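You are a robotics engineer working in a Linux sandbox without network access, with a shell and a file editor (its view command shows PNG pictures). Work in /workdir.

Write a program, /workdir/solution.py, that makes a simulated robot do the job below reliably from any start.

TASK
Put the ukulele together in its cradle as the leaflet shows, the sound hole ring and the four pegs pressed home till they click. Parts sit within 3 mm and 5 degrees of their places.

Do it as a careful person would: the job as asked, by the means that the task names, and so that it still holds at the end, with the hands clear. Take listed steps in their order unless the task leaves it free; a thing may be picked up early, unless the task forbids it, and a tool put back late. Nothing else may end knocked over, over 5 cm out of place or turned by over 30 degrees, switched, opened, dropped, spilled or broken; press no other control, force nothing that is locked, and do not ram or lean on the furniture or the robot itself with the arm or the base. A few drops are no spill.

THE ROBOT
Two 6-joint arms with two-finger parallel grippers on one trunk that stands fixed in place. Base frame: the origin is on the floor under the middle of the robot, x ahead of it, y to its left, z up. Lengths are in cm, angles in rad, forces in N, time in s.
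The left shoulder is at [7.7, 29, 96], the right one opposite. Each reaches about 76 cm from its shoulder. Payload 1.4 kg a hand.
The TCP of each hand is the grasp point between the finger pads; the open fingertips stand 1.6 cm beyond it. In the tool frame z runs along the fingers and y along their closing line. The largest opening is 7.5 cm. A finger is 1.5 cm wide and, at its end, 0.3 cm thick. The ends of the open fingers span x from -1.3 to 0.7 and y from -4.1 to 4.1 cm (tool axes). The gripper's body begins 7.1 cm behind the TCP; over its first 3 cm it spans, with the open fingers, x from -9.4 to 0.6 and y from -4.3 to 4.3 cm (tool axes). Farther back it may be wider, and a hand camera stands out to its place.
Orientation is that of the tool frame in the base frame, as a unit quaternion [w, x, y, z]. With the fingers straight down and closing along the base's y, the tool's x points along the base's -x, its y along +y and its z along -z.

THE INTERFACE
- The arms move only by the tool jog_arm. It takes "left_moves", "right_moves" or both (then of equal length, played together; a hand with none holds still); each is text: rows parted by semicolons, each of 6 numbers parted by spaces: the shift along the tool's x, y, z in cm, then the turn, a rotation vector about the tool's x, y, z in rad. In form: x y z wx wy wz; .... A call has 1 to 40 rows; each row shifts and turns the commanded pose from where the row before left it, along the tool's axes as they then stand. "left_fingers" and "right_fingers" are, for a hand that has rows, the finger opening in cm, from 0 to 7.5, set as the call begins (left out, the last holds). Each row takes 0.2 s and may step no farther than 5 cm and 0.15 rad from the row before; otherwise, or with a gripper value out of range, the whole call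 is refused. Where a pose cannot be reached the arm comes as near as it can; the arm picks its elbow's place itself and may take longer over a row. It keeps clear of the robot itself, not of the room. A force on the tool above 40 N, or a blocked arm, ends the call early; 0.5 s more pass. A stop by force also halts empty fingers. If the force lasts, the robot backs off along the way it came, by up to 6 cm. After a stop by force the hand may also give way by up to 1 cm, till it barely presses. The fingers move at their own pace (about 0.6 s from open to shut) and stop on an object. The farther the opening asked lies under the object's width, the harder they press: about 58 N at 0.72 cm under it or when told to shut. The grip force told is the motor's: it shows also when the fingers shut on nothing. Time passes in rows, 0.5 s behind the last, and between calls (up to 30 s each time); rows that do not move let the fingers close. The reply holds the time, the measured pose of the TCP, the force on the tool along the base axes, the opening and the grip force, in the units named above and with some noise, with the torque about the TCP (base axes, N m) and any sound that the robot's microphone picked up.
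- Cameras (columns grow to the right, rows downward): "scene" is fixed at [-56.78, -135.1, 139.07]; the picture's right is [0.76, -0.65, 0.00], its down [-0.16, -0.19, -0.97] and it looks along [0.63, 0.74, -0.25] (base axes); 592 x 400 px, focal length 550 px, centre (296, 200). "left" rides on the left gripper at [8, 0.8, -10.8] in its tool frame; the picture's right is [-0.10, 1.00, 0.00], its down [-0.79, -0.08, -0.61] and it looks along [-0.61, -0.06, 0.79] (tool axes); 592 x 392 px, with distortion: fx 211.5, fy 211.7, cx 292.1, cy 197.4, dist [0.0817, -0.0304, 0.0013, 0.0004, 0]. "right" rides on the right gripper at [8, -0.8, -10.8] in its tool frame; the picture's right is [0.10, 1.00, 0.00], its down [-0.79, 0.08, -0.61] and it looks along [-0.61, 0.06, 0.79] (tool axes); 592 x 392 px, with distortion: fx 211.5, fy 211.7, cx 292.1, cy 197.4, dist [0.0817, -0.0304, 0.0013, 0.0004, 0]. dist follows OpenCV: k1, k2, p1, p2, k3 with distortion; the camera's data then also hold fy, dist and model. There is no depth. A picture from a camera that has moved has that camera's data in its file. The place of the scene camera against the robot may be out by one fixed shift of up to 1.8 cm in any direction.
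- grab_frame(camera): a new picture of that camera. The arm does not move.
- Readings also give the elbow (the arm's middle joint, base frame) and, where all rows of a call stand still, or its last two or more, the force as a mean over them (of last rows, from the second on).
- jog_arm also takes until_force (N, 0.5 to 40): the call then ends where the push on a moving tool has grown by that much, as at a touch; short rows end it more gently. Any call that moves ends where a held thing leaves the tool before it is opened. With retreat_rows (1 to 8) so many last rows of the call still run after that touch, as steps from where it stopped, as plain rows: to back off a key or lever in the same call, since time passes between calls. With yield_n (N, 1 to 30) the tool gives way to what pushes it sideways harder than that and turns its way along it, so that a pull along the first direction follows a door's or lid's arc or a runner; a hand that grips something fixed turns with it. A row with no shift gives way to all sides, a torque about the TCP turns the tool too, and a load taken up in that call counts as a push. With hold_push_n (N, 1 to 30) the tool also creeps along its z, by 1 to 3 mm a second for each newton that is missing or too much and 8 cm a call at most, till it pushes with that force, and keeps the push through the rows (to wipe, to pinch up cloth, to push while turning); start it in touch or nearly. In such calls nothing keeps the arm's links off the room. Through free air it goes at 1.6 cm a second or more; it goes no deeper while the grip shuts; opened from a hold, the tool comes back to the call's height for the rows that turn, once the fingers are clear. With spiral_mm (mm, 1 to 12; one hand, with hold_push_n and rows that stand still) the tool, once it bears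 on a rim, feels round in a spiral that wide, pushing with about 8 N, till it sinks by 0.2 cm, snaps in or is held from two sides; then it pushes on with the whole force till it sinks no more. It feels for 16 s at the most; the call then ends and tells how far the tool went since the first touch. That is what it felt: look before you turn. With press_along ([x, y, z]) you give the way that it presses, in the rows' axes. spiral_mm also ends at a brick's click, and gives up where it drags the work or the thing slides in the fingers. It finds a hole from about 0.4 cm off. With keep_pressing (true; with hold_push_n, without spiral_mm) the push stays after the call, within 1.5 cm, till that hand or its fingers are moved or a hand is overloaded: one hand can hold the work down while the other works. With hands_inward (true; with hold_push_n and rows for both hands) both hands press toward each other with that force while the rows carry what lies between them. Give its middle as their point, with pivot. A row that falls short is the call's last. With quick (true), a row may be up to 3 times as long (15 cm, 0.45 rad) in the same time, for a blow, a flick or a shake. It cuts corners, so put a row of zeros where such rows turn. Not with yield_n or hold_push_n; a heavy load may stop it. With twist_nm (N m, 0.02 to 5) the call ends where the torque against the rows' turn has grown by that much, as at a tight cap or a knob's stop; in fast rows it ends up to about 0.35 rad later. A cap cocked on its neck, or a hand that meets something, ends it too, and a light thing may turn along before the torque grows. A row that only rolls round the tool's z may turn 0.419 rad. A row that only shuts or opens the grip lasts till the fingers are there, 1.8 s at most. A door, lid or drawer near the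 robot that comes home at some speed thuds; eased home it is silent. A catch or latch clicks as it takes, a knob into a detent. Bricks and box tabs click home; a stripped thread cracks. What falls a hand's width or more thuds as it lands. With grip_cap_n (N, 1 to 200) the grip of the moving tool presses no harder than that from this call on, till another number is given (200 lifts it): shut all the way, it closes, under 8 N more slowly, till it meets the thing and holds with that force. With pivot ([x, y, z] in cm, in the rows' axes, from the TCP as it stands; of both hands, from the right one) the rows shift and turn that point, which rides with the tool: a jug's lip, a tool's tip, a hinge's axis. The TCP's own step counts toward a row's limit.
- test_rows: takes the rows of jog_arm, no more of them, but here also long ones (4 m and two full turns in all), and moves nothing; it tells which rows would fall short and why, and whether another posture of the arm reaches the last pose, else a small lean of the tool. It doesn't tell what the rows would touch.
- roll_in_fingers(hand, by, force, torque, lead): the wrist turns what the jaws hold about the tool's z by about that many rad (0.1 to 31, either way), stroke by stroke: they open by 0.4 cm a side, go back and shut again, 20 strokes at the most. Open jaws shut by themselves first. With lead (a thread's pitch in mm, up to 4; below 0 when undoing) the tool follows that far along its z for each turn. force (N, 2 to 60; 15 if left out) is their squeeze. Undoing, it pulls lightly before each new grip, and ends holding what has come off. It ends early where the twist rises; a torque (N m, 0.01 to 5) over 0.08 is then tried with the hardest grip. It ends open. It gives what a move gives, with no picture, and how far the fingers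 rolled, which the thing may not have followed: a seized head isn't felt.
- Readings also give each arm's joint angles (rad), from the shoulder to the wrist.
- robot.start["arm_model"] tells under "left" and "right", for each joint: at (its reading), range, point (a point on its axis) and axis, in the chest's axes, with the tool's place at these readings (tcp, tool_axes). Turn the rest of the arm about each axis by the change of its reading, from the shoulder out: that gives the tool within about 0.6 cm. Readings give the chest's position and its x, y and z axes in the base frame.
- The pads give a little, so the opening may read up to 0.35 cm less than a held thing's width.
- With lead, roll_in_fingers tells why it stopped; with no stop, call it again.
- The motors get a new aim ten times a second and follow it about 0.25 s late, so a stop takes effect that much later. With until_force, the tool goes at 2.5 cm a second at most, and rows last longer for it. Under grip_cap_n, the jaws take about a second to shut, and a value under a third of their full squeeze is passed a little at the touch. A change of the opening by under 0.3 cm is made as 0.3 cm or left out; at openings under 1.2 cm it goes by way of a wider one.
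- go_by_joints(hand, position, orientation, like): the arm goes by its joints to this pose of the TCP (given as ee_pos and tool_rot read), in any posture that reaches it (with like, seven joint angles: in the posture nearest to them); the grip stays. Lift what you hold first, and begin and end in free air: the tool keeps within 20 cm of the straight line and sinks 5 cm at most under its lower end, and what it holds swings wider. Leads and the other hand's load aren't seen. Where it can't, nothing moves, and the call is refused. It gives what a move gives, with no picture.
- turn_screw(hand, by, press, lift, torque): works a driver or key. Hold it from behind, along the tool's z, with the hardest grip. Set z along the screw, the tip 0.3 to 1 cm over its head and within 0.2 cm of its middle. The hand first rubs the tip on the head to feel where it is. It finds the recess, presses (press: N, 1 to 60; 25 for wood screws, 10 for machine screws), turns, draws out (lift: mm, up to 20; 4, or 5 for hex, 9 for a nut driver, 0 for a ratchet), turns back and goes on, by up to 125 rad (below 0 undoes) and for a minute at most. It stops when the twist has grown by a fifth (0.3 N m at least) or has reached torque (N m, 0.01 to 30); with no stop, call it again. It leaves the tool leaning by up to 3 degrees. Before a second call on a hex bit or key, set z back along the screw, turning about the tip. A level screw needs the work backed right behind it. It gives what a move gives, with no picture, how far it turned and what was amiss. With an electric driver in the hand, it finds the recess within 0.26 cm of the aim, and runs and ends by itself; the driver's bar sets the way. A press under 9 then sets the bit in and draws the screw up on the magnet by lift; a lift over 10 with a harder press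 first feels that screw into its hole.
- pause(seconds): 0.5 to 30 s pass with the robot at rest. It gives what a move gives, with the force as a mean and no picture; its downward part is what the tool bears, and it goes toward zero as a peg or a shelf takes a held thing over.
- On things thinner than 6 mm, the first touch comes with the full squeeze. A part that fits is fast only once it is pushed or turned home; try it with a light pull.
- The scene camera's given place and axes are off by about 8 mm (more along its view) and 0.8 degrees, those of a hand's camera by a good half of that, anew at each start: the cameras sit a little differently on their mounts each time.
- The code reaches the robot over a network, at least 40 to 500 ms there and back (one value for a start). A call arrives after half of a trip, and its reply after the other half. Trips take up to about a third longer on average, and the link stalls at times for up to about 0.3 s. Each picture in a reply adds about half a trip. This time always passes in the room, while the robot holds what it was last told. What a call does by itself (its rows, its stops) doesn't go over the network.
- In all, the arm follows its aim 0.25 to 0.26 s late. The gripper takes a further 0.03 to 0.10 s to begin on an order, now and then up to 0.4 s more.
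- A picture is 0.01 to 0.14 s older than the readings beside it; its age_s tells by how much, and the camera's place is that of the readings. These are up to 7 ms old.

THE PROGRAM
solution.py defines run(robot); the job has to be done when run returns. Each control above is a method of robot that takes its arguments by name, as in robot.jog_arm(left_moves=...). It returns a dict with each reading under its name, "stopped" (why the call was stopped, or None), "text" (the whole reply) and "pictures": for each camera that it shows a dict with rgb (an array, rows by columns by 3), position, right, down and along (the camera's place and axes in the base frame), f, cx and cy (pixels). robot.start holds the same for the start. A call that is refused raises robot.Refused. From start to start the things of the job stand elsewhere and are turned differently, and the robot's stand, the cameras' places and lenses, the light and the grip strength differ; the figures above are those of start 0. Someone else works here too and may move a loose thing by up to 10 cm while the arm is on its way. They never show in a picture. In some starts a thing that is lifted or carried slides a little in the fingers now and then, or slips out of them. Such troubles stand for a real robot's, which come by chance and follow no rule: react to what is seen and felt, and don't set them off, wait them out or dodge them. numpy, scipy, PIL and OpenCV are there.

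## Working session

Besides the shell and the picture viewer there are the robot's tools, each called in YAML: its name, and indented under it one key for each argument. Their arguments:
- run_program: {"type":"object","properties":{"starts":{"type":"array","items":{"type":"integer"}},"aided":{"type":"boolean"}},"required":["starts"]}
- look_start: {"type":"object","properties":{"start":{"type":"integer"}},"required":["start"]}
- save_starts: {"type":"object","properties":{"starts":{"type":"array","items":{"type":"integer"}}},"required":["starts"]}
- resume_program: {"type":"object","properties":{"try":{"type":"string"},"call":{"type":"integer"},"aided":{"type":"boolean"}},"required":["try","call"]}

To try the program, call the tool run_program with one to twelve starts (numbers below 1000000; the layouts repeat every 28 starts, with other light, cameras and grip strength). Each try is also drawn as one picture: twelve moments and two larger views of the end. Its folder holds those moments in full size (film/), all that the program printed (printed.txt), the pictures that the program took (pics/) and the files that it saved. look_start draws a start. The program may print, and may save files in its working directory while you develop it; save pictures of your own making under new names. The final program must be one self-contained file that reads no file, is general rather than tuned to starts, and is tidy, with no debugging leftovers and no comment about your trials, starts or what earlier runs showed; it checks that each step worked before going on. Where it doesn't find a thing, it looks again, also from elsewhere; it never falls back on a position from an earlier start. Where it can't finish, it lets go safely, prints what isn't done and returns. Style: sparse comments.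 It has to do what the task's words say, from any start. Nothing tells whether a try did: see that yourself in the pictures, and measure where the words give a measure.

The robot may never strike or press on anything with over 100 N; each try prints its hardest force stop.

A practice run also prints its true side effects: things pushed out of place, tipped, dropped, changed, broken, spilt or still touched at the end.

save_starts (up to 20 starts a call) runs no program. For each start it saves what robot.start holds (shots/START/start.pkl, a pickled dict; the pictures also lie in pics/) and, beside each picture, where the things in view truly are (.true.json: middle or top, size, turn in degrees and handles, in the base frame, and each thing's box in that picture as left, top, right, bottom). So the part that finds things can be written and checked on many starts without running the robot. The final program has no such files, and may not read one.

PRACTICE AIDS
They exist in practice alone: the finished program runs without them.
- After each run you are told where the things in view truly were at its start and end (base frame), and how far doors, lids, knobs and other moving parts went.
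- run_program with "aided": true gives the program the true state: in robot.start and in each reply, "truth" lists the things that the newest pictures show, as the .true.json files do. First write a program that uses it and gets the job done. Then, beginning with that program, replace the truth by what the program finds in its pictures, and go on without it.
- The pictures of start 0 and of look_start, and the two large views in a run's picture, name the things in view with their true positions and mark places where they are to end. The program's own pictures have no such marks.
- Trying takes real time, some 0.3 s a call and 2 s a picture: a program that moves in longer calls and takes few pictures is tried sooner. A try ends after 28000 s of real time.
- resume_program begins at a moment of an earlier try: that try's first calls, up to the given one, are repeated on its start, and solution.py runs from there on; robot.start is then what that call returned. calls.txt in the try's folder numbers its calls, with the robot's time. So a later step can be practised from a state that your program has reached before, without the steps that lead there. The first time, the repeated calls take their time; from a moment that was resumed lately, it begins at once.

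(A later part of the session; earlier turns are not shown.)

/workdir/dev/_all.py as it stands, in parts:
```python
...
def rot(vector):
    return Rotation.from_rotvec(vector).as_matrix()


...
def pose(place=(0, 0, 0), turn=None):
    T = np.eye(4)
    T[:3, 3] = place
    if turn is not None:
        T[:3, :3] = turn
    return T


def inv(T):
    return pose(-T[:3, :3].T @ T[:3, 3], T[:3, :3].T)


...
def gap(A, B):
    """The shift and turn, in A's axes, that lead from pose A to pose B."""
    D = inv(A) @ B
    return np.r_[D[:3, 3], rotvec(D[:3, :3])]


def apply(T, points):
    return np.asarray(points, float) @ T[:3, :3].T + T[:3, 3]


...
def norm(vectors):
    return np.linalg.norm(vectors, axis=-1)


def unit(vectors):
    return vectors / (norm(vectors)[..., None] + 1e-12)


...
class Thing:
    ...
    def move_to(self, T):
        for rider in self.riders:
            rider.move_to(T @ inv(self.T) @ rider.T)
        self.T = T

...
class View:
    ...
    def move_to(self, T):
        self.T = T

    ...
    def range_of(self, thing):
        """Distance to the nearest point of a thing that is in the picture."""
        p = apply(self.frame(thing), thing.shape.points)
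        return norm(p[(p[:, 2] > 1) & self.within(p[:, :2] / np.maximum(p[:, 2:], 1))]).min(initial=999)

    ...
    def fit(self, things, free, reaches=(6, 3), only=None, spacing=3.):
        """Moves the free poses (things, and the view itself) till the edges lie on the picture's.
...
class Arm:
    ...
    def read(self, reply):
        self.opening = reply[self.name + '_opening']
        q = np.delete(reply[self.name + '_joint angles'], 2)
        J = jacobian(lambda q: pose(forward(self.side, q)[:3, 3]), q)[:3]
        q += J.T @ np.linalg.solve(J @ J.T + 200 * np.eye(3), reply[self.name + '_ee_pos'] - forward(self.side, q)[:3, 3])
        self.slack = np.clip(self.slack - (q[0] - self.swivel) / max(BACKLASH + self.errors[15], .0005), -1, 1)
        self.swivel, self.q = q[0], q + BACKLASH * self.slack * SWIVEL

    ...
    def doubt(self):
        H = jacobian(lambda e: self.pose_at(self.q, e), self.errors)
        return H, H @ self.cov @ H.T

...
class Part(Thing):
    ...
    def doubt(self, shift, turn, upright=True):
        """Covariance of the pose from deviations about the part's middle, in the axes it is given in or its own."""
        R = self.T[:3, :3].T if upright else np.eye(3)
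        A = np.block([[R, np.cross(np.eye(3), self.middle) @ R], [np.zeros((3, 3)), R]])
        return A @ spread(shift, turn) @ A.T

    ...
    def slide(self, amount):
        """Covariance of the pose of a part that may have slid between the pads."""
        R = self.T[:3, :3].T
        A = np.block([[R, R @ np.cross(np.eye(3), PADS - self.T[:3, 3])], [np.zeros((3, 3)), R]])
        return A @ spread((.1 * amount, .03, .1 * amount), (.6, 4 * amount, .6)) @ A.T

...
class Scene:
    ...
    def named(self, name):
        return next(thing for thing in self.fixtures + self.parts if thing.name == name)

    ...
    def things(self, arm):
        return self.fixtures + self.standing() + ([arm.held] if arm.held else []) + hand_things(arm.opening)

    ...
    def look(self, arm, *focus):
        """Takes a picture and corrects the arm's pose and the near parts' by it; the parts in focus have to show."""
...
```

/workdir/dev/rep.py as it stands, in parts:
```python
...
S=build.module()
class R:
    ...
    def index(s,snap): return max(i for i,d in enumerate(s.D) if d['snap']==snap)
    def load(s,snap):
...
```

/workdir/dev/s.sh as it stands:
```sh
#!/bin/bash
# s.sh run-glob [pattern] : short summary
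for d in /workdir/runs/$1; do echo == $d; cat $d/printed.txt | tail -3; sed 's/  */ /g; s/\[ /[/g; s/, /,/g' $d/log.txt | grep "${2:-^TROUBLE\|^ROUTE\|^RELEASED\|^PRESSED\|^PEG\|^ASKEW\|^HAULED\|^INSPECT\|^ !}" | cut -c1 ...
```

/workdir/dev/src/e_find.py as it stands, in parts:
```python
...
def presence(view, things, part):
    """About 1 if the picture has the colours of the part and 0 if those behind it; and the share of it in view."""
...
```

```bash
cd /workdir/dev; cat > t18.py <<'E'
from rep import *
S.log=lambda *a:None
cases=[('036_start1',[(83,84,85)]),('036_start12',[(59,60,61),(66,67,68),(79,80,81)]),('036_start13',[(85,86,87),(103,104,105),(114,115,116),(121,122,123),(135,136,137)]),('036_start14',[(66,67,68),(73,74,75),(80,81,82)])]
for run,L in cases:
    r=R(run)
    for ns in L:
        T0=None
        for n in ns:
            job,arm,v,d=r.load(n); part=arm.held
            if T0 is None: T0=part.T
            part.T=T0; part.cov=part.slide(1.5)
            res=v.fit(job.things(arm),[part],(6,3,2,2),[part],2)[part]
            g=S.gap(T0,part.T); 
            print(run[4:],n,'lean %.0f'%np.degrees(np.arcsin(T0[2,0])),'tip',g[:3].round(2),(g[3:]*57.3).round(1),'btn',(S.apply(S.inv(T0)@part.T,(-6.3,0,0))+(6.3,0,0)).round(2),np.round(res,2),(np.sqrt(np.diag(part.cov))*(1,1,1,57,57,57)).round(2))
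E
python t18.py; grep -h -A12 '"friction peg"' ../shots/0/pics/*right.true.json | tr -d ' \n' | head -c 600
```

```text
start1 83 lean 0 tip [ 0.   -0.09  0.04] [-0.  -0.1 -0.8] btn [ 0.   -0.01  0.03] [ 0.79 94.4 ] [0.07 0.02 0.1  0.59 1.01 0.3 ]
start1 84 lean 0 tip [-0.15 -0.09  0.45] [-0.  -3.2 -0.7] btn [-0.14 -0.01  0.1 ] [  0.82 101.4 ] [0.06 0.02 0.13 0.59 1.34 0.28]
start1 85 lean 0 tip [-0.12 -0.07  0.36] [-0.  -2.2 -0.5] btn [-0.12 -0.02  0.12] [ 0.86 96.  ] [0.06 0.02 0.12 0.59 1.28 0.3 ]
start12 59 lean 0 tip [ 0.02 -0.08  0.09] [-0.  -0.4 -0.7] btn [ 0.02 -0.01  0.05] [ 0.81 93.  ] [0.07 0.02 0.09 0.59 0.95 0.28]
start12 60 lean 0 tip [-0.03 -0.08  0.18] [ 0.  -0.4 -0.7] btn [-0.03 -0.    0.14] [ 0.92 94.4 ] [0.07 0.02 0.08 0.59 0.91 0.28]
start12 61 lean 0 tip [ 0.01 -0.07  0.18] [ 0.  -0.8 -0.6] btn [ 0.01 -0.    0.09] [ 0.91 93.4 ] [0.07 0.02 0.09 0.59 1.01 0.28]
start12 66 lean 0 tip [ 0.05  0.07 -0.01] [ 0.  -0.   0.5] btn [ 0.05  0.01 -0.01] [ 0.83 94.4 ] [0.07 0.02 0.09 0.59 0.94 0.28]
start12 67 lean 0 tip [0.04 0.05 0.03] [-0.   0.1  0.3] btn [0.04 0.02 0.04] [ 0.89 94.4 ] [0.07 0.02 0.09 0.59 0.99 0.28]
start12 68 lean 0 tip [ 0.07  0.05 -0.01] [0.  0.1 0.3] btn [0.07 0.01 0.  ] [ 0.93 94.4 ] [0.07 0.02 0.09 0.59 0.94 0.28]
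start12 79 lean -22 tip [ 0.12 -0.05  0.27] [-0.1 -0.7 -0.4] btn [ 0.12 -0.01  0.19] [  0.94 140.  ] [0.07 0.01 0.11 0.58 0.69 0.17]
start12 80 lean -22 tip [ 0.12 -0.06  0.26] [-0.1 -0.8 -0.5] btn [ 0.12 -0.01  0.18] [  0.96 140.  ] [0.07 0.01 0.11 0.57 0.66 0.17]
start12 81 lean -22 tip [ 0.15 -0.06  0.24] [-0.1 -0.3 -0.5] btn [ 0.15 -0.01  0.2 ] [  0.95 125.2 ] [0.09 0.01 0.12 0.58 0.89 0.18]
start13 85 lean 15 tip [ 0.03 -0.06  0.06] [ 0.   0.1 -0.5] btn [ 0.03 -0.01  0.07] [ 0.83 74.  ] [0.1  0.03 0.09 0.59 0.82 0.34]
start13 86 lean 15 tip [-0.01 -0.06  0.12] [ 0.  -0.3 -0.5] btn [-0.01 -0.01  0.09] [ 0.91 74.6 ] [0.1  0.03 0.09 0.59 0.83 0.34]
start13 87 lean 15 tip [ 0.   -0.06  0.13] [ 0.  -0.2 -0.5] btn [ 0.   -0.01  0.1 ] [ 0.92 75.2 ] [0.1  0.03 0.1  0.59 0.92 0.35]
start13 103 lean 14 tip [ 0.03 -0.07 -0.  ] [ 0.  -0.  -0.5] btn [ 0.03 -0.02 -0.01] [ 0.88 74.2 ] [0.1  0.03 0.09 0.59 0.87 0.33]
start13 104 lean 14 tip [ 0.01 -0.07  0.16] [ 0.  -1.5 -0.4] btn [ 0.01 -0.02 -0.  ] [ 0.81 77.2 ] [0.1  0.03 0.1  0.59 1.01 0.37]
start13 105 lean 14 tip [ 0.03 -0.06  0.16] [-0.  -1.6 -0.3] btn [ 0.03 -0.02 -0.01] [ 0.89 75.2 ] [0.1  0.03 0.1  0.59 0.97 0.34]
start13 114 lean -0 tip [ 0.01  0.04 -0.04] [0.1 0.4 0.4] btn [ 0.01 -0.01  0.  ] [ 0.81 85.6 ] [0.07 0.02 0.1  0.59 1.03 0.31]
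start13 115 lean -0 tip [-0.03  0.01  0.21] [-0.  -1.5  0.1] btn [-0.03 -0.    0.05] [ 0.87 88.6 ] [0.07 0.03 0.17 0.59 1.66 0.33]
start13 116 lean -0 tip [0.   0.01 0.07] [-0.  -0.4  0.1] btn [ 0.   -0.    0.03] [ 0.93 85.6 ] [0.07 0.02 0.11 0.59 1.1  0.31]
start13 121 lean -22 tip [ 0.03 -0.11  0.22] [-0.  -1.2 -0.8] btn [ 0.03 -0.02  0.08] [  0.85 118.  ] [0.09 0.02 0.14 0.59 0.85 0.23]
start13 122 lean -22 tip [ 0.06 -0.08  0.28] [-0.  -2.3 -0.7] btn [ 0.06 -0.01  0.02] [  0.82 121.  ] [0.1  0.02 0.14 0.59 0.99 0.23]
start13 123 lean -22 tip [ 0.09 -0.07  0.35] [-0.  -3.  -0.6] btn [ 0.09 -0.01  0.01] [  0.8 116.6] [0.1  0.02 0.14 0.59 1.01 0.23]
start13 135 lean -15 tip [ 0.05 -0.11  0.02] [ 0.1 -0.5 -0.8] btn [ 0.05 -0.01 -0.03] [  0.96 131.2 ] [0.07 0.02 0.15 0.59 0.94 0.22]
start13 136 lean -15 tip [ 0.07 -0.08  0.08] [-0.  -1.5 -0.7] btn [ 0.07 -0.   -0.08] [  0.87 129.4 ] [0.08 0.02 0.17 0.59 1.23 0.23]
start13 137 lean -15 tip [ 0.07 -0.07  0.1 ] [-0.  -1.6 -0.6] btn [ 0.08 -0.   -0.07] [  0.86 130.2 ] [0.08 0.02 0.17 0.59 1.22 0.23]
start14 66 lean 15 tip [-0.06  0.03  0.23] [ 0.  -1.7  0.4] btn [-0.06 -0.01  0.05] [ 0.82 82.6 ] [0.09 0.03 0.08 0.59 0.83 0.31]
start14 67 lean 15 tip [-0.08  0.    0.19] [-0.1 -1.1  0.1] btn [-0.08 -0.    0.07] [ 0.87 79.6 ] [0.09 0.03 0.09 0.59 0.89 0.31]
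start14 68 lean 15 tip [-0.1   0.01  0.69] [-0.  -6.1  0.2] btn [-0.06 -0.01  0.02] [ 0.83 90.  ] [0.08 0.02 0.09 0.59 0.97 0.29]
start14 73 lean -0 tip [ 0.07 -0.07  0.08] [ 0.  -0.3 -0.5] btn [ 0.07 -0.02  0.04] [ 0.83 92.  ] [0.07 0.02 0.09 0.59 0.97 0.29]
start14 74 lean -0 tip [ 0.01 -0.07  0.16] [-0.  -0.5 -0.5] btn [ 0.01 -0.02  0.1 ] [ 0.87 92.  ] [0.07 0.02 0.1  0.59 0.97 0.29]
start14 75 lean -0 tip [ 0.06 -0.06  0.09] [-0.  -0.2 -0.4] btn [ 0.06 -0.02  0.07] [ 0.89 91.  ] [0.07 0.02 0.09 0.59 0.94 0.28]
start14 80 lean -23 tip [0.   0.01 0.16] [ 0.  -0.3 -0.1] btn [0.   0.02 0.13] [  0.8 109.8] [0.09 0.01 0.15 0.58 1.01 0.2 ]
start14 81 lean -23 tip [-0.08  0.01  0.02] [ 0.   0.7 -0.1] btn [-0.08  0.02  0.1 ] [  0.84 103.2 ] [0.1  0.02 0.15 0.58 0.92 0.22]
start14 82 lean -23 tip [-0.05  0.01  0.05] [ 0.   0.6 -0.1] btn [-0.05  0.03  0.12] [  0.87 100.8 ] [0.09 0.02 0.15 0.58 1.   0.21]
{"time_s":0.0,"things":[{"name":"ukuleleneck","centre":[40.1,-21.1,75.7],"size":[31.5,4.6,4.7],"yaw":-84.0,"tilt":3,"foot_top_z":[72.6,78.9],"box":[329,179,508,206]},{"name":"ukulelefretboard","centre":[45.0,25.0,76.0],"size":[21.0,4.6,0.6],"yaw":-90.0,"tilt":0,"foot_top_z":[75.7,76.2],"box":[553,213,625,233]},{"name":"ebonystringnut","centre":[59.5,33.5,76.2],"size":[0.5,3.6,1.1],"yaw":-90.0,"tilt":0,"foot_top_z":[75.7,76.8],"box":[572,260,587,270]},{"name":"ukulelebridge","centre":[44.6,10.2,75.4],"size":[2.2,6.8,1.0],"yaw":-71.0,"tilt":0,"foot_top_z":[74.9,75.8],"box":[528,201,556,229]},{"n
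```

```bash
cd /workdir/dev; ./s.sh '036*' '^CONFIRM\|^insert nut\|^insert saddle\|^insert fret\|^ROUTE nut\|^ROUTE saddle\|^ROUTE fret\|^TROUBLE' 150 | sed 's/ T\[[^T]*$//' | grep -v 'arm was stopped'
```

```text
== /workdir/runs/036_start1
ROUTE fretboard 1.21 right lean/tilt [-37.50 0.00] [0.00 -8.04 1.60] [-17.98 11.94 1.02] True
insert fretboard 0 0.82 [-0.10 -0.09 -0.83 -0.11 -0.09 -0.81] T[52.3,-6.7,81.6] y-91.0 t1
insert fretboard 1 0.39 [-0.18 -0.02 -0.41 -0.15 -0.02 -0.38] T[52.4,-6.8,81.3] y-92.0 t0
insert fretboard 2 0.36 [0.04 0.05 -0.33 0.09 0.05 -0.39] T[52.2,-6.9,81.3] y-92.0 t0
insert fretboard 3 0.31 [-0.29 0.07 -0.33 -0.26 0.07 -0.30] T[52.6,-6.9,81.3] y-92.0 t0
insert fretboard 4 0.25 [-0.02 -0.16 -0.31 -0.06 -0.16 -0.20] T[52.4,-6.8,81.3] y-92.0 t0
insert fretboard 5 0.31 [-0.05 -0.10 -0.32 -0.09 -0.10 -0.30] T[52.4,-6.8,81.3] y-91.0 t0
TROUBLE fill the fretboard does not go in
ROUTE fretboard 0.32 right lean/tilt [-15.00 0.00] [0.00 -10.28 1.64] [-12.69 -13.01 0.40] True
insert fretboard 0 0.42 [-0.04 -0.07 -0.46 -0.11 -0.07 -0.39] T[52.3,-6.7,81.4] y-91.0 t1
insert fretboard 1 0.28 [-0.04 -0.00 -0.31 -0.05 -0.00 -0.26] T[52.3,-6.7,81.3] y-92.0 t1
insert fretboard 2 -0.20 [0.01 -0.05 0.19 0.01 -0.05 0.20] T[52.2,-6.6,80.8] y-91.0 t0
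CONFIRM fretboard 0.89 810 0.65 1.00 [0.01 -0.02 0.07] T[52.2,-6.6,80.8] y-91.0 t0
ROUTE nut 2.65 left lean/tilt [0.00 0.00] [-0.09 0.00 2.20] [-3.48 20.50 1.28] [-13.00 -10.00 0.00]
ROUTE nut 0.02 right lean/tilt [-7.50 0.00] [0.17 0.00 2.27] [-13.13 -9.95 0.36] True
insert nut 0 0.06 [-0.01 -0.18 -0.07 -0.01 -0.18 -0.06] T[51.8,-17.3,81.1] y88.0 t2
CONFIRM nut 0.91 40 0.75 1.00 [0.06 -0.07 1.33] T[51.8,-17.3,80.8] y88.0 t0
CONFIRM ring 0.95 333 1.02 0.94 [0.07 0.19 7.27] T[52.8,9.2,80.7] y118.0 t10
CONFIRM ring 0.95 291 0.85 0.99 [0.04 0.48 8.72] T[52.8,9.2,80.7] y118.0 t10
CONFIRM ring 0.97 325 0.85 0.91 [0.06 0.11 0.57] T[52.8,9.3,80.4] y117.0 t0
CONFIRM bridge 0.88 234 0.75 1.00 [0.07 0.12 1.19] T[53.0,17.9,81.0] y-92.0 t0
ROUTE saddle 0.26 left lean/tilt [-7.50 0.00] [0.19 0.00 2.12] [3.95 16.23 0.56] True
insert saddle 0 0.43 [-0.02 -0.00 -0.43 -0.02 0.00 -0.42] T[53.0,17.5,81.8] y-91.0 t1
insert saddle 1 0.44 [-0.11 0.06 -0.45 -0.11 0.06 -0.43] T[53.1,17.4,81.8] y-91.0 t0
insert saddle 2 0.28 [-0.00 -0.01 -0.29 -0.00 -0.03 -0.28] T[53.0,17.5,81.8] y-92.0 t1
insert saddle 3 0.32 [-0.02 -0.02 -0.32 -0.02 -0.01 -0.32] T[53.0,17.5,81.8] y-91.0 t1
insert saddle 4 0.50 [-0.20 -0.07 -0.52 -0.20 -0.07 -0.49] T[53.1,17.6,81.9] y-91.0 t1
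insert saddle 5 0.48 [-0.19 0.13 -0.49 -0.19 0.14 -0.46] T[53.1,17.3,81.8] y-91.0 t1
TROUBLE fill the saddle does not go in
ROUTE saddle 0.13 left lean/tilt [-7.50 0.00] [-0.19 0.00 2.12] [-13.20 5.11 0.78] True
insert saddle 0 0.56 [-0.05 -0.03 -0.55 -0.05 -0.02 -0.57] T[53.1,17.5,81.9] y89.0 t1
insert saddle 1 0.54 [0.13 0.03 -0.56 0.13 0.05 -0.52] T[52.9,17.5,81.8] y89.0 t2
insert saddle 2 0.14 [-0.05 0.03 -0.13 -0.05 0.00 -0.16] T[53.1,17.5,81.5] y89.0 t1
CONFIRM saddle 1.00 40 1.03 0.94 [0.03 0.04 0.55] T[53.0,17.5,81.4] y89.0 t0
TROUBLE fill the peg lies otherwise than planned
== /workdir/runs/036_start12
ROUTE fretboard 0.48 right lean/tilt [-22.50 0.00] [0.00 -7.87 1.66] [-18.04 11.98 1.13] True
insert fretboard 0 0.24 [0.03 -0.01 -0.25 0.03 -0.01 -0.23] T[52.7,-17.3,81.3] y-92.0 t0
insert fretboard 1 0.13 [-0.11 -0.03 -0.14 -0.11 -0.03 -0.12] T[52.8,-17.3,81.2] y-92.0 t1
CONFIRM fretboard 0.89 812 0.85 0.62 [0.06 -0.06 0.60] T[52.8,-17.1,80.8] y-92.0 t0
ROUTE nut 2.62 left lean/tilt [0.00 0.00] [-0.09 0.00 2.20] [-3.53 20.49 1.31] [-17.00 -1.00 0.00]
ROUTE nut 0.02 right lean/tilt [-7.50 0.00] [-0.17 0.00 2.27] [-17.10 -0.99 0.53] True
insert nut 0 0.20 [0.01 -0.12 -0.20 0.01 -0.13 -0.20] T[52.2,-27.7,81.2] y-92.0 t2
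CONFIRM nut 0.63 54 0.81 1.00 [0.17 -0.06 0.95] T[52.3,-27.8,80.8] y-92.0 t0
CONFIRM ring 0.91 276 0.94 0.87 [0.01 0.02 0.57] T[53.4,-1.3,80.4] y-62.0 t0
CONFIRM bridge 0.87 222 0.84 1.00 [0.05 0.02 1.47] T[53.8,7.4,81.0] y-93.0 t0
ROUTE saddle 0.07 left lean/tilt [-15.00 0.00] [-0.30 0.00 2.15] [5.01 23.30 0.55] True
insert saddle 0 0.30 [-0.02 0.12 -0.29 -0.02 0.12 -0.32] T[53.6,6.8,81.9] y-93.0 t1
insert saddle 1 0.25 [0.09 -0.13 -0.25 0.09 -0.11 -0.25] T[53.5,7.0,81.8] y-93.0 t1
CONFIRM saddle 0.98 31 1.05 0.85 [0.06 -0.00 1.13] T[53.5,7.0,81.7] y-92.0 t6
== /workdir/runs/036_start13
ROUTE fretboard 0.23 left lean/tilt [-15.00 0.00] [0.00 -7.22 1.64] [-17.97 11.97 1.08] True
insert fretboard 0 0.03 [-0.03 0.08 -0.02 0.02 0.08 -0.03] T[48.0,3.6,80.9] y-90.0 t0
CONFIRM fretboard 0.73 844 0.54 0.77 [0.05 -0.07 0.35] T[48.0,3.7,80.8] y-89.0 t0
ROUTE nut 0.35 left lean/tilt [-30.00 0.00] [-0.41 0.00 2.30] [-3.42 20.48 1.27] True
insert nut 0 0.37 [-0.02 -0.04 -0.36 -0.02 -0.03 -0.38] T[48.0,-7.1,81.2] y-90.0 t2
insert nut 1 0.43 [-0.13 0.14 -0.42 -0.13 0.14 -0.43] T[48.0,-7.2,81.3] y-90.0 t2
insert nut 2 0.45 [-0.12 -0.02 -0.45 -0.12 -0.02 -0.45] T[48.1,-7.0,81.3] y-90.0 t2
insert nut 3 0.25 [-0.10 0.19 -0.24 -0.10 0.19 -0.25] T[48.1,-7.3,81.1] y-90.0 t2
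CONFIRM nut 0.57 35 0.85 0.99 [0.22 0.18 5.03] T[48.1,-7.4,81.1] y-89.0 t0
CONFIRM nut 0.97 38 1.12 0.99 [0.41 0.18 1.04] T[48.1,-7.4,81.1] y-89.0 t0
ROUTE nut 0.07 right lean/tilt [-15.00 0.00] [-0.24 0.00 2.30] [0.20 -30.56 5.92] True
insert nut 0 0.09 [0.03 -0.13 -0.09 0.03 -0.13 -0.10] T[47.9,-6.9,81.1] y-90.0 t2
CONFIRM nut 0.95 38 0.76 0.99 [0.31 -0.18 0.86] T[47.8,-7.0,80.8] y-90.0 t0
CONFIRM nut 0.94 37 0.80 0.98 [0.33 -0.15 0.58] T[47.8,-7.0,80.8] y-90.0 t0
ROUTE nut 1.57 right lean/tilt [-15.00 0.00] [0.00 -0.30 2.10] [-0.17 -29.92 5.74] True
insert nut 0 0.05 [-0.07 -0.20 -0.03 -0.07 -0.21 -0.06] T[47.8,-7.1,80.9] y-91.0 t10
CONFIRM nut 0.99 61 0.98 1.00 [0.10 0.10 4.21] T[47.8,-7.1,81.0] y-91.0 t21
CONFIRM ring 0.94 319 1.11 0.92 [0.02 0.03 0.49] T[48.0,19.5,80.4] y21.0 t0
CONFIRM bridge 0.98 221 0.90 0.99 [0.05 -0.12 1.64] T[47.9,28.2,81.0] y-89.0 t0
ROUTE saddle 0.32 left lean/tilt [-22.50 0.00] [0.40 0.00 2.17] [1.83 18.18 0.50] True
insert saddle 0 0.16 [-0.10 0.00 -0.17 -0.10 0.01 -0.15] T[48.0,27.7,81.6] y90.0 t1
CONFIRM saddle 1.00 34 1.11 0.86 [0.03 0.04 0.39] T[47.9,27.7,81.4] y90.0 t0
TROUBLE fill the peg does not go in
TROUBLE fill there is no free way for the left hand
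TROUBLE fill there is no free way for the left hand
== /workdir/runs/036_start14
ROUTE fretboard 0.94 left lean/tilt [22.50 0.00] [0.00 -4.87 1.66] [-18.09 12.02 1.06] True
insert fretboard 0 0.14 [0.02 0.08 -0.12 0.02 0.08 -0.16] T[52.6,-2.3,81.3] y-93.0 t1
CONFIRM fretboard 0.82 879 0.52 0.92 [0.02 0.03 3.80] T[52.6,-2.3,81.3] y-93.0 t13
ROUTE nut 0.58 left lean/tilt [-37.50 0.00] [-0.51 0.00 2.26] [-3.36 20.51 1.21] True
TROUBLE fill a pose is out of reach of the left arm
ROUTE nut 0.02 right lean/tilt [-7.50 0.00] [0.17 0.00 2.27] [-9.06 -28.02 0.42] True
insert nut 0 0.36 [0.00 -0.17 -0.36 0.00 -0.17 -0.36] T[52.1,-12.7,81.3] y87.0 t1
insert nut 1 0.63 [-0.05 -0.17 -0.64 -0.05 -0.17 -0.62] T[52.2,-12.6,81.6] y87.0 t1
insert nut 2 0.37 [0.08 -0.25 -0.37 0.08 -0.25 -0.36] T[52.0,-12.6,81.3] y87.0 t1
insert nut 3 0.34 [0.01 -0.24 -0.34 0.01 -0.22 -0.34] T[52.0,-12.6,81.3] y87.0 t1
insert nut 4 0.41 [-0.02 -0.35 -0.41 -0.02 -0.35 -0.41] T[52.0,-12.4,81.5] y87.0 t2
insert nut 5 0.19 [0.01 -0.20 -0.19 0.01 -0.20 -0.18] T[52.0,-12.7,81.3] y87.0 t2
CONFIRM nut 0.49 49 1.03 1.00 [0.11 -0.07 1.02] T[52.0,-12.9,81.0] y86.0 t49
CONFIRM nut 0.72 31 0.85 0.96 [0.05 -0.03 1.02] T[52.0,-12.9,81.0] y86.0 t49
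CONFIRM ring 0.88 322 1.13 0.92 [0.02 0.06 0.14] T[53.6,13.7,80.4] y-63.0 t0
CONFIRM bridge 0.82 213 0.76 1.00 [0.06 0.13 1.76] T[54.0,22.4,81.0] y-93.0 t0
ROUTE saddle 0.07 left lean/tilt [-15.00 0.00] [0.30 0.00 2.15] [5.01 24.72 0.46] True
insert saddle 0 -0.02 [0.02 0.04 0.01 0.02 0.04 0.02] T[54.0,22.0,81.5] y87.0 t0
CONFIRM saddle 1.00 35 1.13 0.91 [0.03 0.06 0.58] T[54.0,22.0,81.4] y87.0 t0
TROUBLE fill a pose is out of reach of the left arm
TROUBLE fill row 1 steps farther than a row can; nothing moved
```

```bash
cd /workdir/dev; for d in ../runs/03[2-6]*; do sed 's/  */ /g; s/\[ /[/g; s/, /,/g' $d/log.txt | grep '^poke \|^ROUTE\|^CONFIRM\|^RELEASED\|^insert' > /tmp/l.txt; python - $d <<'E'
import re,sys,numpy as np
L=open('/tmp/l.txt').read().split('\n'); kind=None; P=[]
hover=dict(fretboard=.87,nut=1.19,bridge=.87,saddle=.85,ring=1.13); home=dict(fretboard=80.8,nut=80.8,bridge=81.0,saddle=81.4,ring=80.3)
for l in L:
    T=[np.array(eval(t)) for t in re.findall(r'T(\[[^\]]*\])',l)]
    if l.startswith('ROUTE'): w=l.split(); k=w[1]; arm=w[3]; lean=w[5]; P=P if k==kind else []; kind=k
    if l.startswith('poke ') and kind in hover and T:
        off=np.array([float(x) for x in re.findall(r'\[([^\]]*)\]',l)[0].split()]); P.append((arm[0]+lean[1:4],T[0]-off))
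    if l.startswith('CONFIRM') and P and T and l.split()[1]==kind:
        ok=abs(T[0][2]-home[kind])<.15
        print(sys.argv[1][8:],kind,ok,' '.join('%s(%.1f %.1f %.1f)'%(a,*(p-np.r_[T[0][:2],home[kind]+hover[kind]])) for a,p in P[:4])); P=[]
E
done | sort -k2,2 -s
```

```text
036_start1 bridge True l-15(0.0 0.1 -0.1)
036_start12 bridge True l-15(-0.2 -0.1 -0.1) l-15(-0.2 -0.1 -0.2) l-15(-0.2 0.1 0.1)
036_start13 bridge True l7.5(0.0 0.1 0.0)
036_start14 bridge True l-7.(-0.1 0.0 -0.1)
036_start1 fretboard True r-37(0.0 -0.2 0.0) r-37(0.1 -0.2 0.0) r-37(0.0 -0.2 0.0) r-37(0.1 -0.2 0.2)
036_start12 fretboard True r-22(-0.1 -0.2 0.2) r-22(-0.2 -0.2 -0.2)
036_start13 fretboard True l-15(0.0 0.0 0.0)
036_start14 fretboard False l22.(0.0 0.0 0.1)
036_start1 nut True r-7.(-0.1 -0.1 0.1)
036_start12 nut True r-7.(-0.1 -0.0 0.2)
036_start13 nut False l-30(-0.2 0.3 0.1) l-30(-0.2 0.3 0.0) l-30(-0.1 0.6 0.0) l-30(0.0 0.3 0.4)
036_start13 nut True r-15(0.3 0.1 0.3)
036_start13 nut False r-15(-0.1 -0.2 0.1)
036_start14 nut False r-7.(0.2 0.3 -0.1) r-7.(-0.0 0.1 0.1) r-7.(0.2 0.3 0.7) r-7.(-0.2 0.1 -0.2)
036_start1 ring False l7.5(-0.1 0.0 -0.0)
036_start1 ring True l-15(0.0 0.0 -0.0)
036_start12 ring True l-22(-0.1 0.0 0.2)
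036_start13 ring True l0.0(-0.1 -0.1 -0.0)
036_start14 ring True l0.0(-0.1 0.1 -0.1) l0.0(-0.1 0.1 -0.1) l0.0(-0.1 -0.1 -0.4)
036_start1 saddle True l-7.(0.0 0.0 -0.0) l-7.(0.0 -0.1 0.0) l-7.(0.1 -0.1 -0.0) l-7.(-0.3 0.1 -0.0)
036_start12 saddle False l-15(0.2 0.0 0.2) l-15(-0.2 -0.1 -0.0)
036_start13 saddle True l-22(-0.1 0.0 -0.0)
036_start14 saddle True l-15(0.0 -0.1 -0.2)
```

```bash
cd /workdir/dev; f(){ sed 's/  */ /g; s/\[ /[/g; s/, /,/g' ../runs/$1/log.txt; }; f 036_start14 | awk '/^ROUTE nut 0.58/{f=1} f' | grep -v ' snap' | head -48 | sed 's/ T\[[^T]*$//' | cut -c1-170 | grep -v '^ adv' ; echo ....; f 036_start13 | tail -12 | cut -c1-200;  echo ....; f 036_start14 | tail -8 | cut -c1-200
```

```text
ROUTE nut 0.58 left lean/tilt [-37.50 0.00] [-0.51 0.00 2.26] [-3.36 20.51 1.21] True
travel left (np.int64(4),0,3) [-7.28 20.50 7.24]
look left 0.69 412 [-0.56 -0.01 -0.43 -0.12 -1.54 -0.77] body 0.77 186 ring 0.18 327 nut 0.59 17 saddle 0.69 27
 refit ring 0.99 0.95 0.84
 refit nut 0.59 0.53 0.86
 refit saddle 0.82 0.74 0.95
look left 0.81 773 [-0.09 -0.10 -0.03 0.06 0.14 0.25] body 0.75 150 ring 0.94 425 nut 0.63 21 saddle 0.81 18
 refit nut 0.74 0.60 0.84
gripped nut 0.51 0.37 [0.01 -0.01 0.00 0.01 -0.22 -0.29]
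look left 0.80 684 [0.15 -0.04 0.07 -0.05 0.04 0.08] body 0.77 194 ring 0.98 283 nut 0.79 18 saddle 0.88 20
 held [0.01 0.00 0.09 -0.17 1.42 -0.42] [-3.40 20.63 4.11] [1.76 -1.65] T[51.6,38.0,79.1] y-92.0 t1
travel left (np.int64(4),3,3) [-0.99 -30.21 9.77]
look left 0.62 782 [0.48 0.48 0.06 0.04 0.74 1.28] body 0.41 72 neck 0.59 349 peg 0.62 54 peg 0.72 70 peg 0.75 36 nut 0.69 15
 held [-0.05 -0.01 0.01 -0.21 1.83 0.60] [-0.72 -29.57 7.22] [2.82 1.01] T[50.9,-12.2,82.2] y-94.0 t4
 refit peg 0.98 0.94 0.65
 refit nut 0.69 1.16 0.92
look left 0.68 410 [-0.12 0.50 -0.44 0.16 -0.55 -0.72] body 0.60 81 neck 0.37 352 peg 0.99 41 peg 0.79 61 peg 0.83 25 nut 0.97 15
 held [0.06 0.01 -0.01 -0.31 -1.20 0.05] [-0.26 -29.14 6.58] [0.11 0.43] T[51.3,-11.7,81.6] y-93.0 t1
TROUBLE fill a pose is out of reach of the left arm
travel left (np.int64(4),6,0) [-9.32 -27.50 4.16]
look left 0.74 467 [-0.07 0.06 0.46 -0.60 0.52 0.34] neck 0.57 170 nut 0.93 14
 held [0.08 -0.00 0.03 -0.02 -2.00 -0.14] [-8.46 -28.42 2.31] [1.94 0.61] T[43.5,-10.3,77.3] y-153.0 t2
look left 0.68 441 [-0.10 0.00 0.01 -0.12 0.04 0.10] neck 0.61 174 nut 0.41 19
 refit nut 0.41 0.53 0.95
ROUTE nut 0.02 right lean/tilt [-7.50 0.00] [0.17 0.00 2.27] [-9.06 -28.02 0.42] True
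travel left (np.int64(4),0,0) [-33.42 21.39 24.55]
travel right (np.int64(4),0,0) [-8.72 -28.65 7.61]
look right 0.77 381 [0.28 0.02 -0.24 -0.40 0.26 0.36] body 0.91 93 neck 0.50 154 nut 0.91 33
look right 0.72 317 [-0.00 -0.05 -0.07 -0.06 0.20 -0.17] body 0.93 51 neck 0.37 158 nut 0.90 32
....
 press r 11.38 -0.57 [-0.00 -0.01 -0.03] [0.86 -1.63 -0.18] T[51.2,-16.7,79.8] y88.0 t86 T[47.3,-3.4,78.7] y-92.0 t0
 press r 12.15 -0.64 [-0.00 -0.01 -0.02] [0.88 -1.62 -0.29] T[51.1,-16.7,79.9] y88.0 t86 T[47.3,-3.4,78.7] y-93.0 t0
 press r 12.96 -0.69 [-0.00 -0.02 -0.01] [0.81 -1.53 -0.29] T[51.1,-16.7,79.9] y87.0 t86 T[47.2,-3.4,78.7] y-93.0 t0
 press r 13.71 -0.79 [-0.00 -0.01 0.01] [0.77 -1.75 -0.35] T[51.0,-16.7,79.9] y87.0 t86 T[47.2,-3.4,78.8] y-93.0 t0
 ! stopped in row 2 (right hand): the arm was blocked; the commanded pose is now the measured one
TROUBLE fill the right arm was stopped: stopped in row 2 (right hand): the arm was blocked; the commanded pose is now the measured one
 ! left hand out of reach,approached as far as the arm can: row 1 (row 1: the arm can't take that pose from this posture; short by 0.7 cm and 0.017 rad)
TROUBLE fill the left arm was stopped: out of reach
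ROUTE peg 1.27 right lean/tilt [-15.00 0.00] [-5.99 0.00 1.30] [3.15 -39.59 5.10] True
TROUBLE fill there is no free way for the left hand
ROUTE peg 1.27 right lean/tilt [-15.00 0.00] [-5.99 0.00 1.30] [3.15 -39.59 5.10] True
TROUBLE fill there is no free way for the left hand
....
 press r 12.20 -3.17 [-0.01 0.09 0.47] [0.56 -0.46 -0.10] T[49.5,-15.5,79.6] y-95.0 t90 T[51.7,-8.9,78.7] y-95.0 t0
 ! stopped in row 2 (right hand): the arm was blocked (hand on something outside); the commanded pose is now the measured one
TROUBLE fill the right arm was stopped: stopped in row 2 (right hand): the arm was blocked (hand on something outside); the commanded pose is now the measured one
 ! left hand out of reach,approached as far as the arm can: row 1 (row 1: joint 2 at its end (1 is at the shoulder); short by 0.8 cm and 0.017 rad)
TROUBLE fill the left arm was stopped: out of reach
TROUBLE fill a pose is out of reach of the left arm
travel left (np.int64(4),10,0) [-32.66 21.53 24.57]
TROUBLE fill row 1 steps farther than a row can; nothing moved
```

```bash
cd /workdir/dev; cat > t19.py <<'E'
from rep import *
S.log=lambda *a:None
kind=sys.argv[1]; k=dict(fretboard=1,nut=2,bridge=4,saddle=5)[kind]
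for run in sys.argv[2:]:
    r=R('036_start'+run); n=0; seen=[]
    for i,d in enumerate(r.D):
        p=d['parts'][dict(fretboard=1,nut=8,bridge=3,saddle=9)[kind]]
        if p[3] or not p[2] or p[0][2,3]<5 or r.index(d['snap'])!=i: continue
        job,arm,v,d=r.load(d['snap']); seat=job.seats[k]; part=job.named(kind)
        if S.norm(part.place-S.apply(seat.T,part.middle))>1 or v.range_of(part)>24: continue
        ray=S.unit(part.place-(v.T@v.mount)[:3,3])
        if any(ray@s>.97 for s in seen): continue
        seen.append(ray)
        if part not in seat.carrier.riders: seat.carrier.riders.append(part)
        part.move_to(seat.T); part.mute=True
        try: job.look(arm,*[job.neck]*(k<3))
        except S.Trouble: continue
        part.mute=False; things=job.things(arm); out=[]
        for tilt in (0,20,-20):
            part.move_to(seat.T@S.pose(turn=S.rot(tilt*S.DEG*(S.X if k>1 else S.Y/2)))); part.cov=part.doubt(.3,8)
            share,count=v.fit(things,[part],(8,4,2,2),[part],2)[part]; there,shown=S.presence(v,things,part)
            out.append((share,count,there,shown,S.apply(S.inv(seat.T),part.place)-part.middle,S.gap(seat.T,part.T)[3:]*57))
        t=[t for t in d['truth'] if t['name'].endswith(kind)]
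        f=lambda o:'%.2f %d th%.2f sh%.1f %s %s'%(*o[:4],o[4].round(2),o[5].round())
        b=max(out,key=lambda o:o[0])
        print(run,d['snap'],ray.round(1),int(v.range_of(part)),f(out[0]),'| '+f(b) if b[0]>out[0][0]+.03 else '',t and (t[0]['centre'][2],t[0]['tilt']))
        n+=1
        if n>5: break
E
(python t19.py nut 1 12 13 14 > /tmp/a.txt 2>&1 & python t19.py saddle 1 12 13 14 > /tmp/b.txt 2>&1; python t19.py fretboard 12 14 >> /tmp/b.txt 2>&1; wait); cat /tmp/a.txt /tmp/b.txt | sed 's/  */ /g; s/\[ /[/g'; sed -n 60,124p src/e_find.py
```

```text
1 44 [0.5 0. -0.9] 17 0.93 39 th0.74 sh0.9 [-0.03 -0.05 -0.11] [-8. 0. 1.] (80.8, 0)
1 84 [0.8 0.2 -0.5] 19 0.00 0 th0.00 sh0.0 [0. 0. -0.] [0. 0. 0.] []
1 87 [0.3 -0.9 -0.4] 23 0.91 27 th1.10 sh0.3 [-0.16 -0.06 -0.22] [3. 0. -2.] | 1.00 28 th1.03 sh0.3 [-0.12 -0.2 -0.2 ] [23. 1. 0.] (80.8, 0)
12 36 [0.5 0. -0.9] 16 0.75 62 th0.79 sh1.0 [-0.04 -0.07 -0.05] [8. 0. 2.] | 0.97 30 th0.79 sh0.9 [-0.03 -0.09 -0.12] [-15. -1. -0.] (80.8, 0)
12 60 [0.9 0.2 -0.5] 18 0.00 0 th0.00 sh0.0 [-0. 0. -0.] [0. 0. 0.] (80.8, 0)
12 69 [0.7 0.4 -0.5] 17 0.63 27 th1.04 sh0.5 [-0.08 0.08 -0. ] [-2. -3. 0.] | 0.75 27 th1.01 sh0.5 [-0.1 0.04 0.12] [6. -5. -2.] (80.7, 0)
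12 72 [0.9 0.4 -0.2] 19 0.80 19 th0.65 sh0.9 [-0.08 0.28 -0.21] [-4. 2. 1.] | 1.00 18 th0.62 sh0.9 [-0.05 0.31 -0.21] [-15. 2. -1.] (80.8, 0)
12 80 [0.1 0.7 -0.7] 7 0.53 97 th0.75 sh0.2 [0.02 0. 0.01] [-2. 5. -2.] (80.7, 0)
12 82 [0.5 0.6 -0.6] 8 0.60 101 th0.66 sh0.9 [-0.1 0.05 -0.07] [-3. 0. 2.] (80.9, 1)
13 49 [0.8 -0. -0.6] 17 0.75 37 th0.80 sh1.0 [0.1 -0.23 0.11] [-4. -4. -7.] (81.1, 0)
13 50 [0.4 -0.5 -0.8] 22 1.00 38 th1.12 sh1.0 [0.02 -0.41 0.19] [0. 2. -2.] (81.1, 0)
13 51 [0.6 0. -0.8] 18 0.43 36 th1.06 sh0.9 [0.02 0.11 -0.07] [-1. 5. 14.] | 0.61 24 th0.94 sh0.9 [-0.02 0.01 -0.07] [-17. 3. 14.] (81.1, 0)
13 58 [-0. 0.6 -0.8] 19 0.89 36 th1.01 sh0.9 [-0.36 -0.02 -0. ] [1. -0. -2.] | 0.95 39 th0.98 sh0.9 [-0.41 0.06 -0.02] [8. -1. -2.] (80.8, 0)
13 86 [0.9 0.2 -0.4] 21 0.00 0 th0.00 sh0.0 [0. 0. -0.] [0. 0. 0.] []
13 99 [0.8 0.5 -0.4] 15 0.87 36 th1.03 sh0.4 [-0.03 -0.05 -0.02] [-8. 3. -3.] | 0.94 31 th1.07 sh0.4 [-0.02 0.01 -0.08] [-12. 5. -1.] (81.0, 21)
14 42 [0.5 -0. -0.9] 18 0.49 54 th1.00 sh1.0 [-0.06 -0.22 -0.04] [11. 5. 8.] | 0.93 14 th1.02 sh0.9 [0.02 -0.15 -0.18] [-22. 1. -1.] (81.0, 49)
14 43 [0.7 0.3 -0.7] 19 0.77 31 th0.86 sh1.0 [0.05 0.04 -0.01] [-1. 5. -0.] | 1.00 19 th0.91 sh0.8 [0.06 -0.02 -0.09] [-21. -0. -2.] (81.0, 49)
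14 67 [0.9 0.2 -0.4] 20 0.00 0 th0.00 sh0.0 [0. 0. -0.] [0. 0. 0.] (81.0, 50)
14 70 [0.4 -0.8 -0.4] 23 0.70 37 th0.75 sh0.5 [-0.34 -0.1 -0.09] [-1. -2. 0.] | 0.86 29 th0.77 sh0.5 [-0.27 -0.2 -0.11] [20. -2. 2.] (81.0, 52)
14 81 [0.2 0.7 -0.7] 7 0.77 123 th0.61 sh0.3 [-0.1 -0. -0.15] [-9. -0. 0.] (80.7, 90)
14 83 [0.5 0.6 -0.6] 8 0.21 112 th0.53 sh0.8 [0. -0.01 -0.13] [-1. 0. -2.] | 0.36 170 th0.44 sh1.0 [-0.29 -0.09 0.46] [-23. -3. -5.] (81.2, 91)
1 80 [0.4 -0. -0.9] 17 1.00 39 th1.02 sh0.9 [0.02 -0.01 0.06] [-1. 0. 1.] (81.4, 0)
12 56 [0.6 -0.1 -0.8] 18 0.99 33 th1.07 sh0.9 [0.02 -0.03 0.08] [-0. 4. 1.] (81.7, 6)
13 82 [0.7 -0.1 -0.7] 17 1.00 35 th1.11 sh0.9 [0.02 -0.03 0.05] [-1. -0. -0.] (81.4, 0)
14 63 [0.6 -0. -0.8] 17 1.00 34 th1.13 sh0.9 [0.01 0.02 0.09] [1. -1. -1.] (81.4, 0)
12 25 [-0. 0.7 -0.7] 13 0.87 814 th0.86 sh0.6 [0.12 0.29 -0.22] [0. -0. -0.] (80.8, 0)
12 32 [0.9 -0.5 -0.2] 23 0.74 102 th0.79 sh0.2 [-0.03 0.16 -0.1 ] [0. 1. -1.] | 0.95 61 th0.79 sh0.2 [0.01 0.13 -0.06] [0. 1. -1.] (80.8, 0)
12 34 [0.4 0.6 -0.7] 14 0.95 1136 th0.69 sh1.0 [-0.01 0.14 0.05] [0. -0. -0.] (80.8, 0)
12 40 [0.3 -0.9 -0.3] 19 0.77 80 th0.88 sh0.2 [-0.03 -0.03 -0.03] [-0. 2. -1.] | 0.86 115 th0.86 sh0.2 [0.02 -0.07 -0.07] [-0. 2. -0.] (80.8, 0)
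12 60 [0.7 0.6 -0.4] 19 0.96 416 th0.72 sh0.6 [0.07 0.12 0. ] [-0. -1. -0.] (80.8, 0)
12 63 [0.6 -0.7 -0.3] 8 0.85 929 th0.75 sh1.0 [-0.03 -0.11 -0.02] [0. 1. -0.] (80.8, 0)
14 27 [0. -0. -1.] 18 0.79 920 th0.53 sh0.9 [-0.13 -0.1 0.24] [1. -12. -0.] (81.3, 13)
14 31 [0.8 0.5 -0.3] 12 0.39 960 th0.67 sh0.8 [-0.58 -0.2 0.22] [-2. -3. -1.] | 0.45 1031 th0.56 sh0.9 [-0.19 -0.33 0.55] [-3. -10. -6.] (81.2, 11)
14 33 [1. -0.2 -0.1] 13 0.42 218 th0.84 sh0.5 [0.13 0.45 0.04] [0. -3. 3.] | 0.65 56 th0.82 sh0.4 [0.09 0.01 -0.13] [2. 8. 2.] (80.8, 0)
14 35 [0.2 0.8 -0.5] 12 0.97 1234 th0.67 sh1.0 [-0.07 0.04 0.01] [-0. -1. 0.] (80.8, 0)
14 38 [0.5 0.6 -0.7] 14 0.77 1092 th0.73 sh1.0 [-0.03 0.04 0.07] [0. -0. -0.] | 0.95 1085 th0.73 sh1.0 [0. 0.1 0.02] [0. -0. -0.] (80.8, 0)
14 47 [0.2 -0.5 -0.9] 13 0.89 449 th0.68 sh0.3 [0.14 0.19 -0.01] [-0. 1. 0.] (80.8, 0)
    return np.clip(known - view.cost, -3, 4) * ~full(np.isin(material, (HAND, ROOM))).astype(bool)


def template(shape, turn):
    """Points and materials of a lying part's upper faces, and points round it."""
    corners = shape.edges[:, 0] @ turn.T
    low, high = corners.min(0), corners.max(0)
    grid = np.stack(np.meshgrid(*[np.arange(low[k] - 1.25, high[k] + 1.3, .1) for k in (0, 1)]), -1)
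    rays = np.c_[grid.reshape(-1, 2), np.full(grid[..., 0].size, -300.)]
    depth, face = shape.cast(300 * turn[2], rays @ turn)
    inside = np.isfinite(depth)
    away = cv2.distanceTransform((~inside).reshape(grid.shape[:2]).astype(np.uint8), cv2.DIST_L2, 3).ravel()
    random = np.random.default_rng(0)
    top, around = (random.choice(np.flatnonzero(m), n) for m, n in ((inside, 110), ((away > 7) & (away < 11), 50)))
    materials = shape.materials[face[top]]
    return (np.c_[rays[top, :2], 300 * (1 - depth[top]) - low[2]], materials,
            np.c_[rays[around, :2], np.full(50, (high[2] - low[2]) / 2)], np.bincount(materials).argmax(), -low[2])


def kept_out(points, table):
    x, y = np.moveaxis((points - table[:2, 3]) @ table[:2, :2], -1, 0)
    return (x > 17.5) | np.any([(x0 < x) & (x < x1) & (y0 < y) & (y < y1) for x0, x1, y0, y1, _ in KEEP_OUT], 0)


def candidates(view, evidence, shape, turn, floor, allowed, count):
    """The likeliest poses of a part that lies at some height, turned any way about the vertical."""
    cell, pad = .2, 160
    top, materials, around, main, rise = template(shape, turn)
    plan = np.stack(np.meshgrid(np.arange(-34, 32, cell), np.arange(-64, 42, cell), indexing='ij'), -1)
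    to_camera, maps = inv(view.T @ view.mount), {}
    keys = [(m, z, 1) for m, z in zip(materials, np.round(2 * top[:, 2] - .4) / 2)] + [(main, z, -1) for z in around[:, 2]]
    for m, z, sign in set(keys):
        seen = sampled(view, evidence[m], apply(to_camera, np.dstack([plan, np.full(plan.shape[:2], floor + z)])))
        maps[m, z, sign] = np.pad(seen / len(top) if sign > 0 else -.7 * np.maximum(seen, 0) / len(around), pad)
    size = norm(shape.high - shape.low)
    yaws, stride = np.arange(0, 360, 3 if size > 15 else 10) * DEG, 2 if size > 5 else 1
    score = np.zeros((len(yaws), *plan[::stride, ::stride].shape[:2]), np.float32)
    for total, yaw in zip(score, yaws):
        for key, (i, j) in zip(keys, np.round(np.r_[top, around] @ rot(yaw * Z)[:2].T / cell).astype(int) + pad):
            total += maps[key][i:i + plan.shape[0]:stride, j:j + plan.shape[1]:stride]
    score *= allowed(plan[::stride, ::stride])
    for _ in range(count):
        k, i, j = np.unravel_index(score.argmax(), score.shape)
        if score[k, i, j] < .3:
            return
        yield pose((*plan[stride * i, stride * j], floor + rise), rot(yaws[k] * Z) @ turn)
        score[np.cos(yaws - yaws[k]) > 0, max(i - 5, 0):i + 6, max(j - 5, 0):j + 6] = 0


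def presence(view, things, part):
    """About 1 if the picture has the colours of the part and 0 if those behind it; and the share of it in view."""
    corners = apply(view.frame(part), part.shape.edges[:, 0])
    u = np.clip(corners[:, :2] / np.maximum(corners[:, 2:], 1), -1.8, 1.8)
    grid = np.stack(np.meshgrid(*np.linspace(u.min(0) - .035, u.max(0) + .035, 80).T), -1)
    u, inside = grid.reshape(-1, 2), view.within(grid, 1).ravel()
    front, covered, _, colour = view.cast([part], u)
    back, _, material, behind = view.cast([t for t in things if t is not part], u)
    shown, seen = inside & (front < back + .05) & (covered == 0), view.colours(grid).reshape(-1, 3).clip(0)
    around = inside & (covered < 0) & ~np.isin(material, (HAND, ROOM, DARK))
    if shown.sum() < 5 or around.sum() < 20:
        return 0., 0.
    gain = np.median((seen[around] + 5) / (behind[around] + 5), 0)
    gain = np.sqrt(gain * gain.mean())
    wanted, found = (np.log((c + 25) / (behind[shown] + 25)) for c in (colour[shown], seen[shown] / gain))
    return (wanted * found).sum() / ((wanted ** 2).sum() + .01), shown.sum() / (covered == 0).sum()
```

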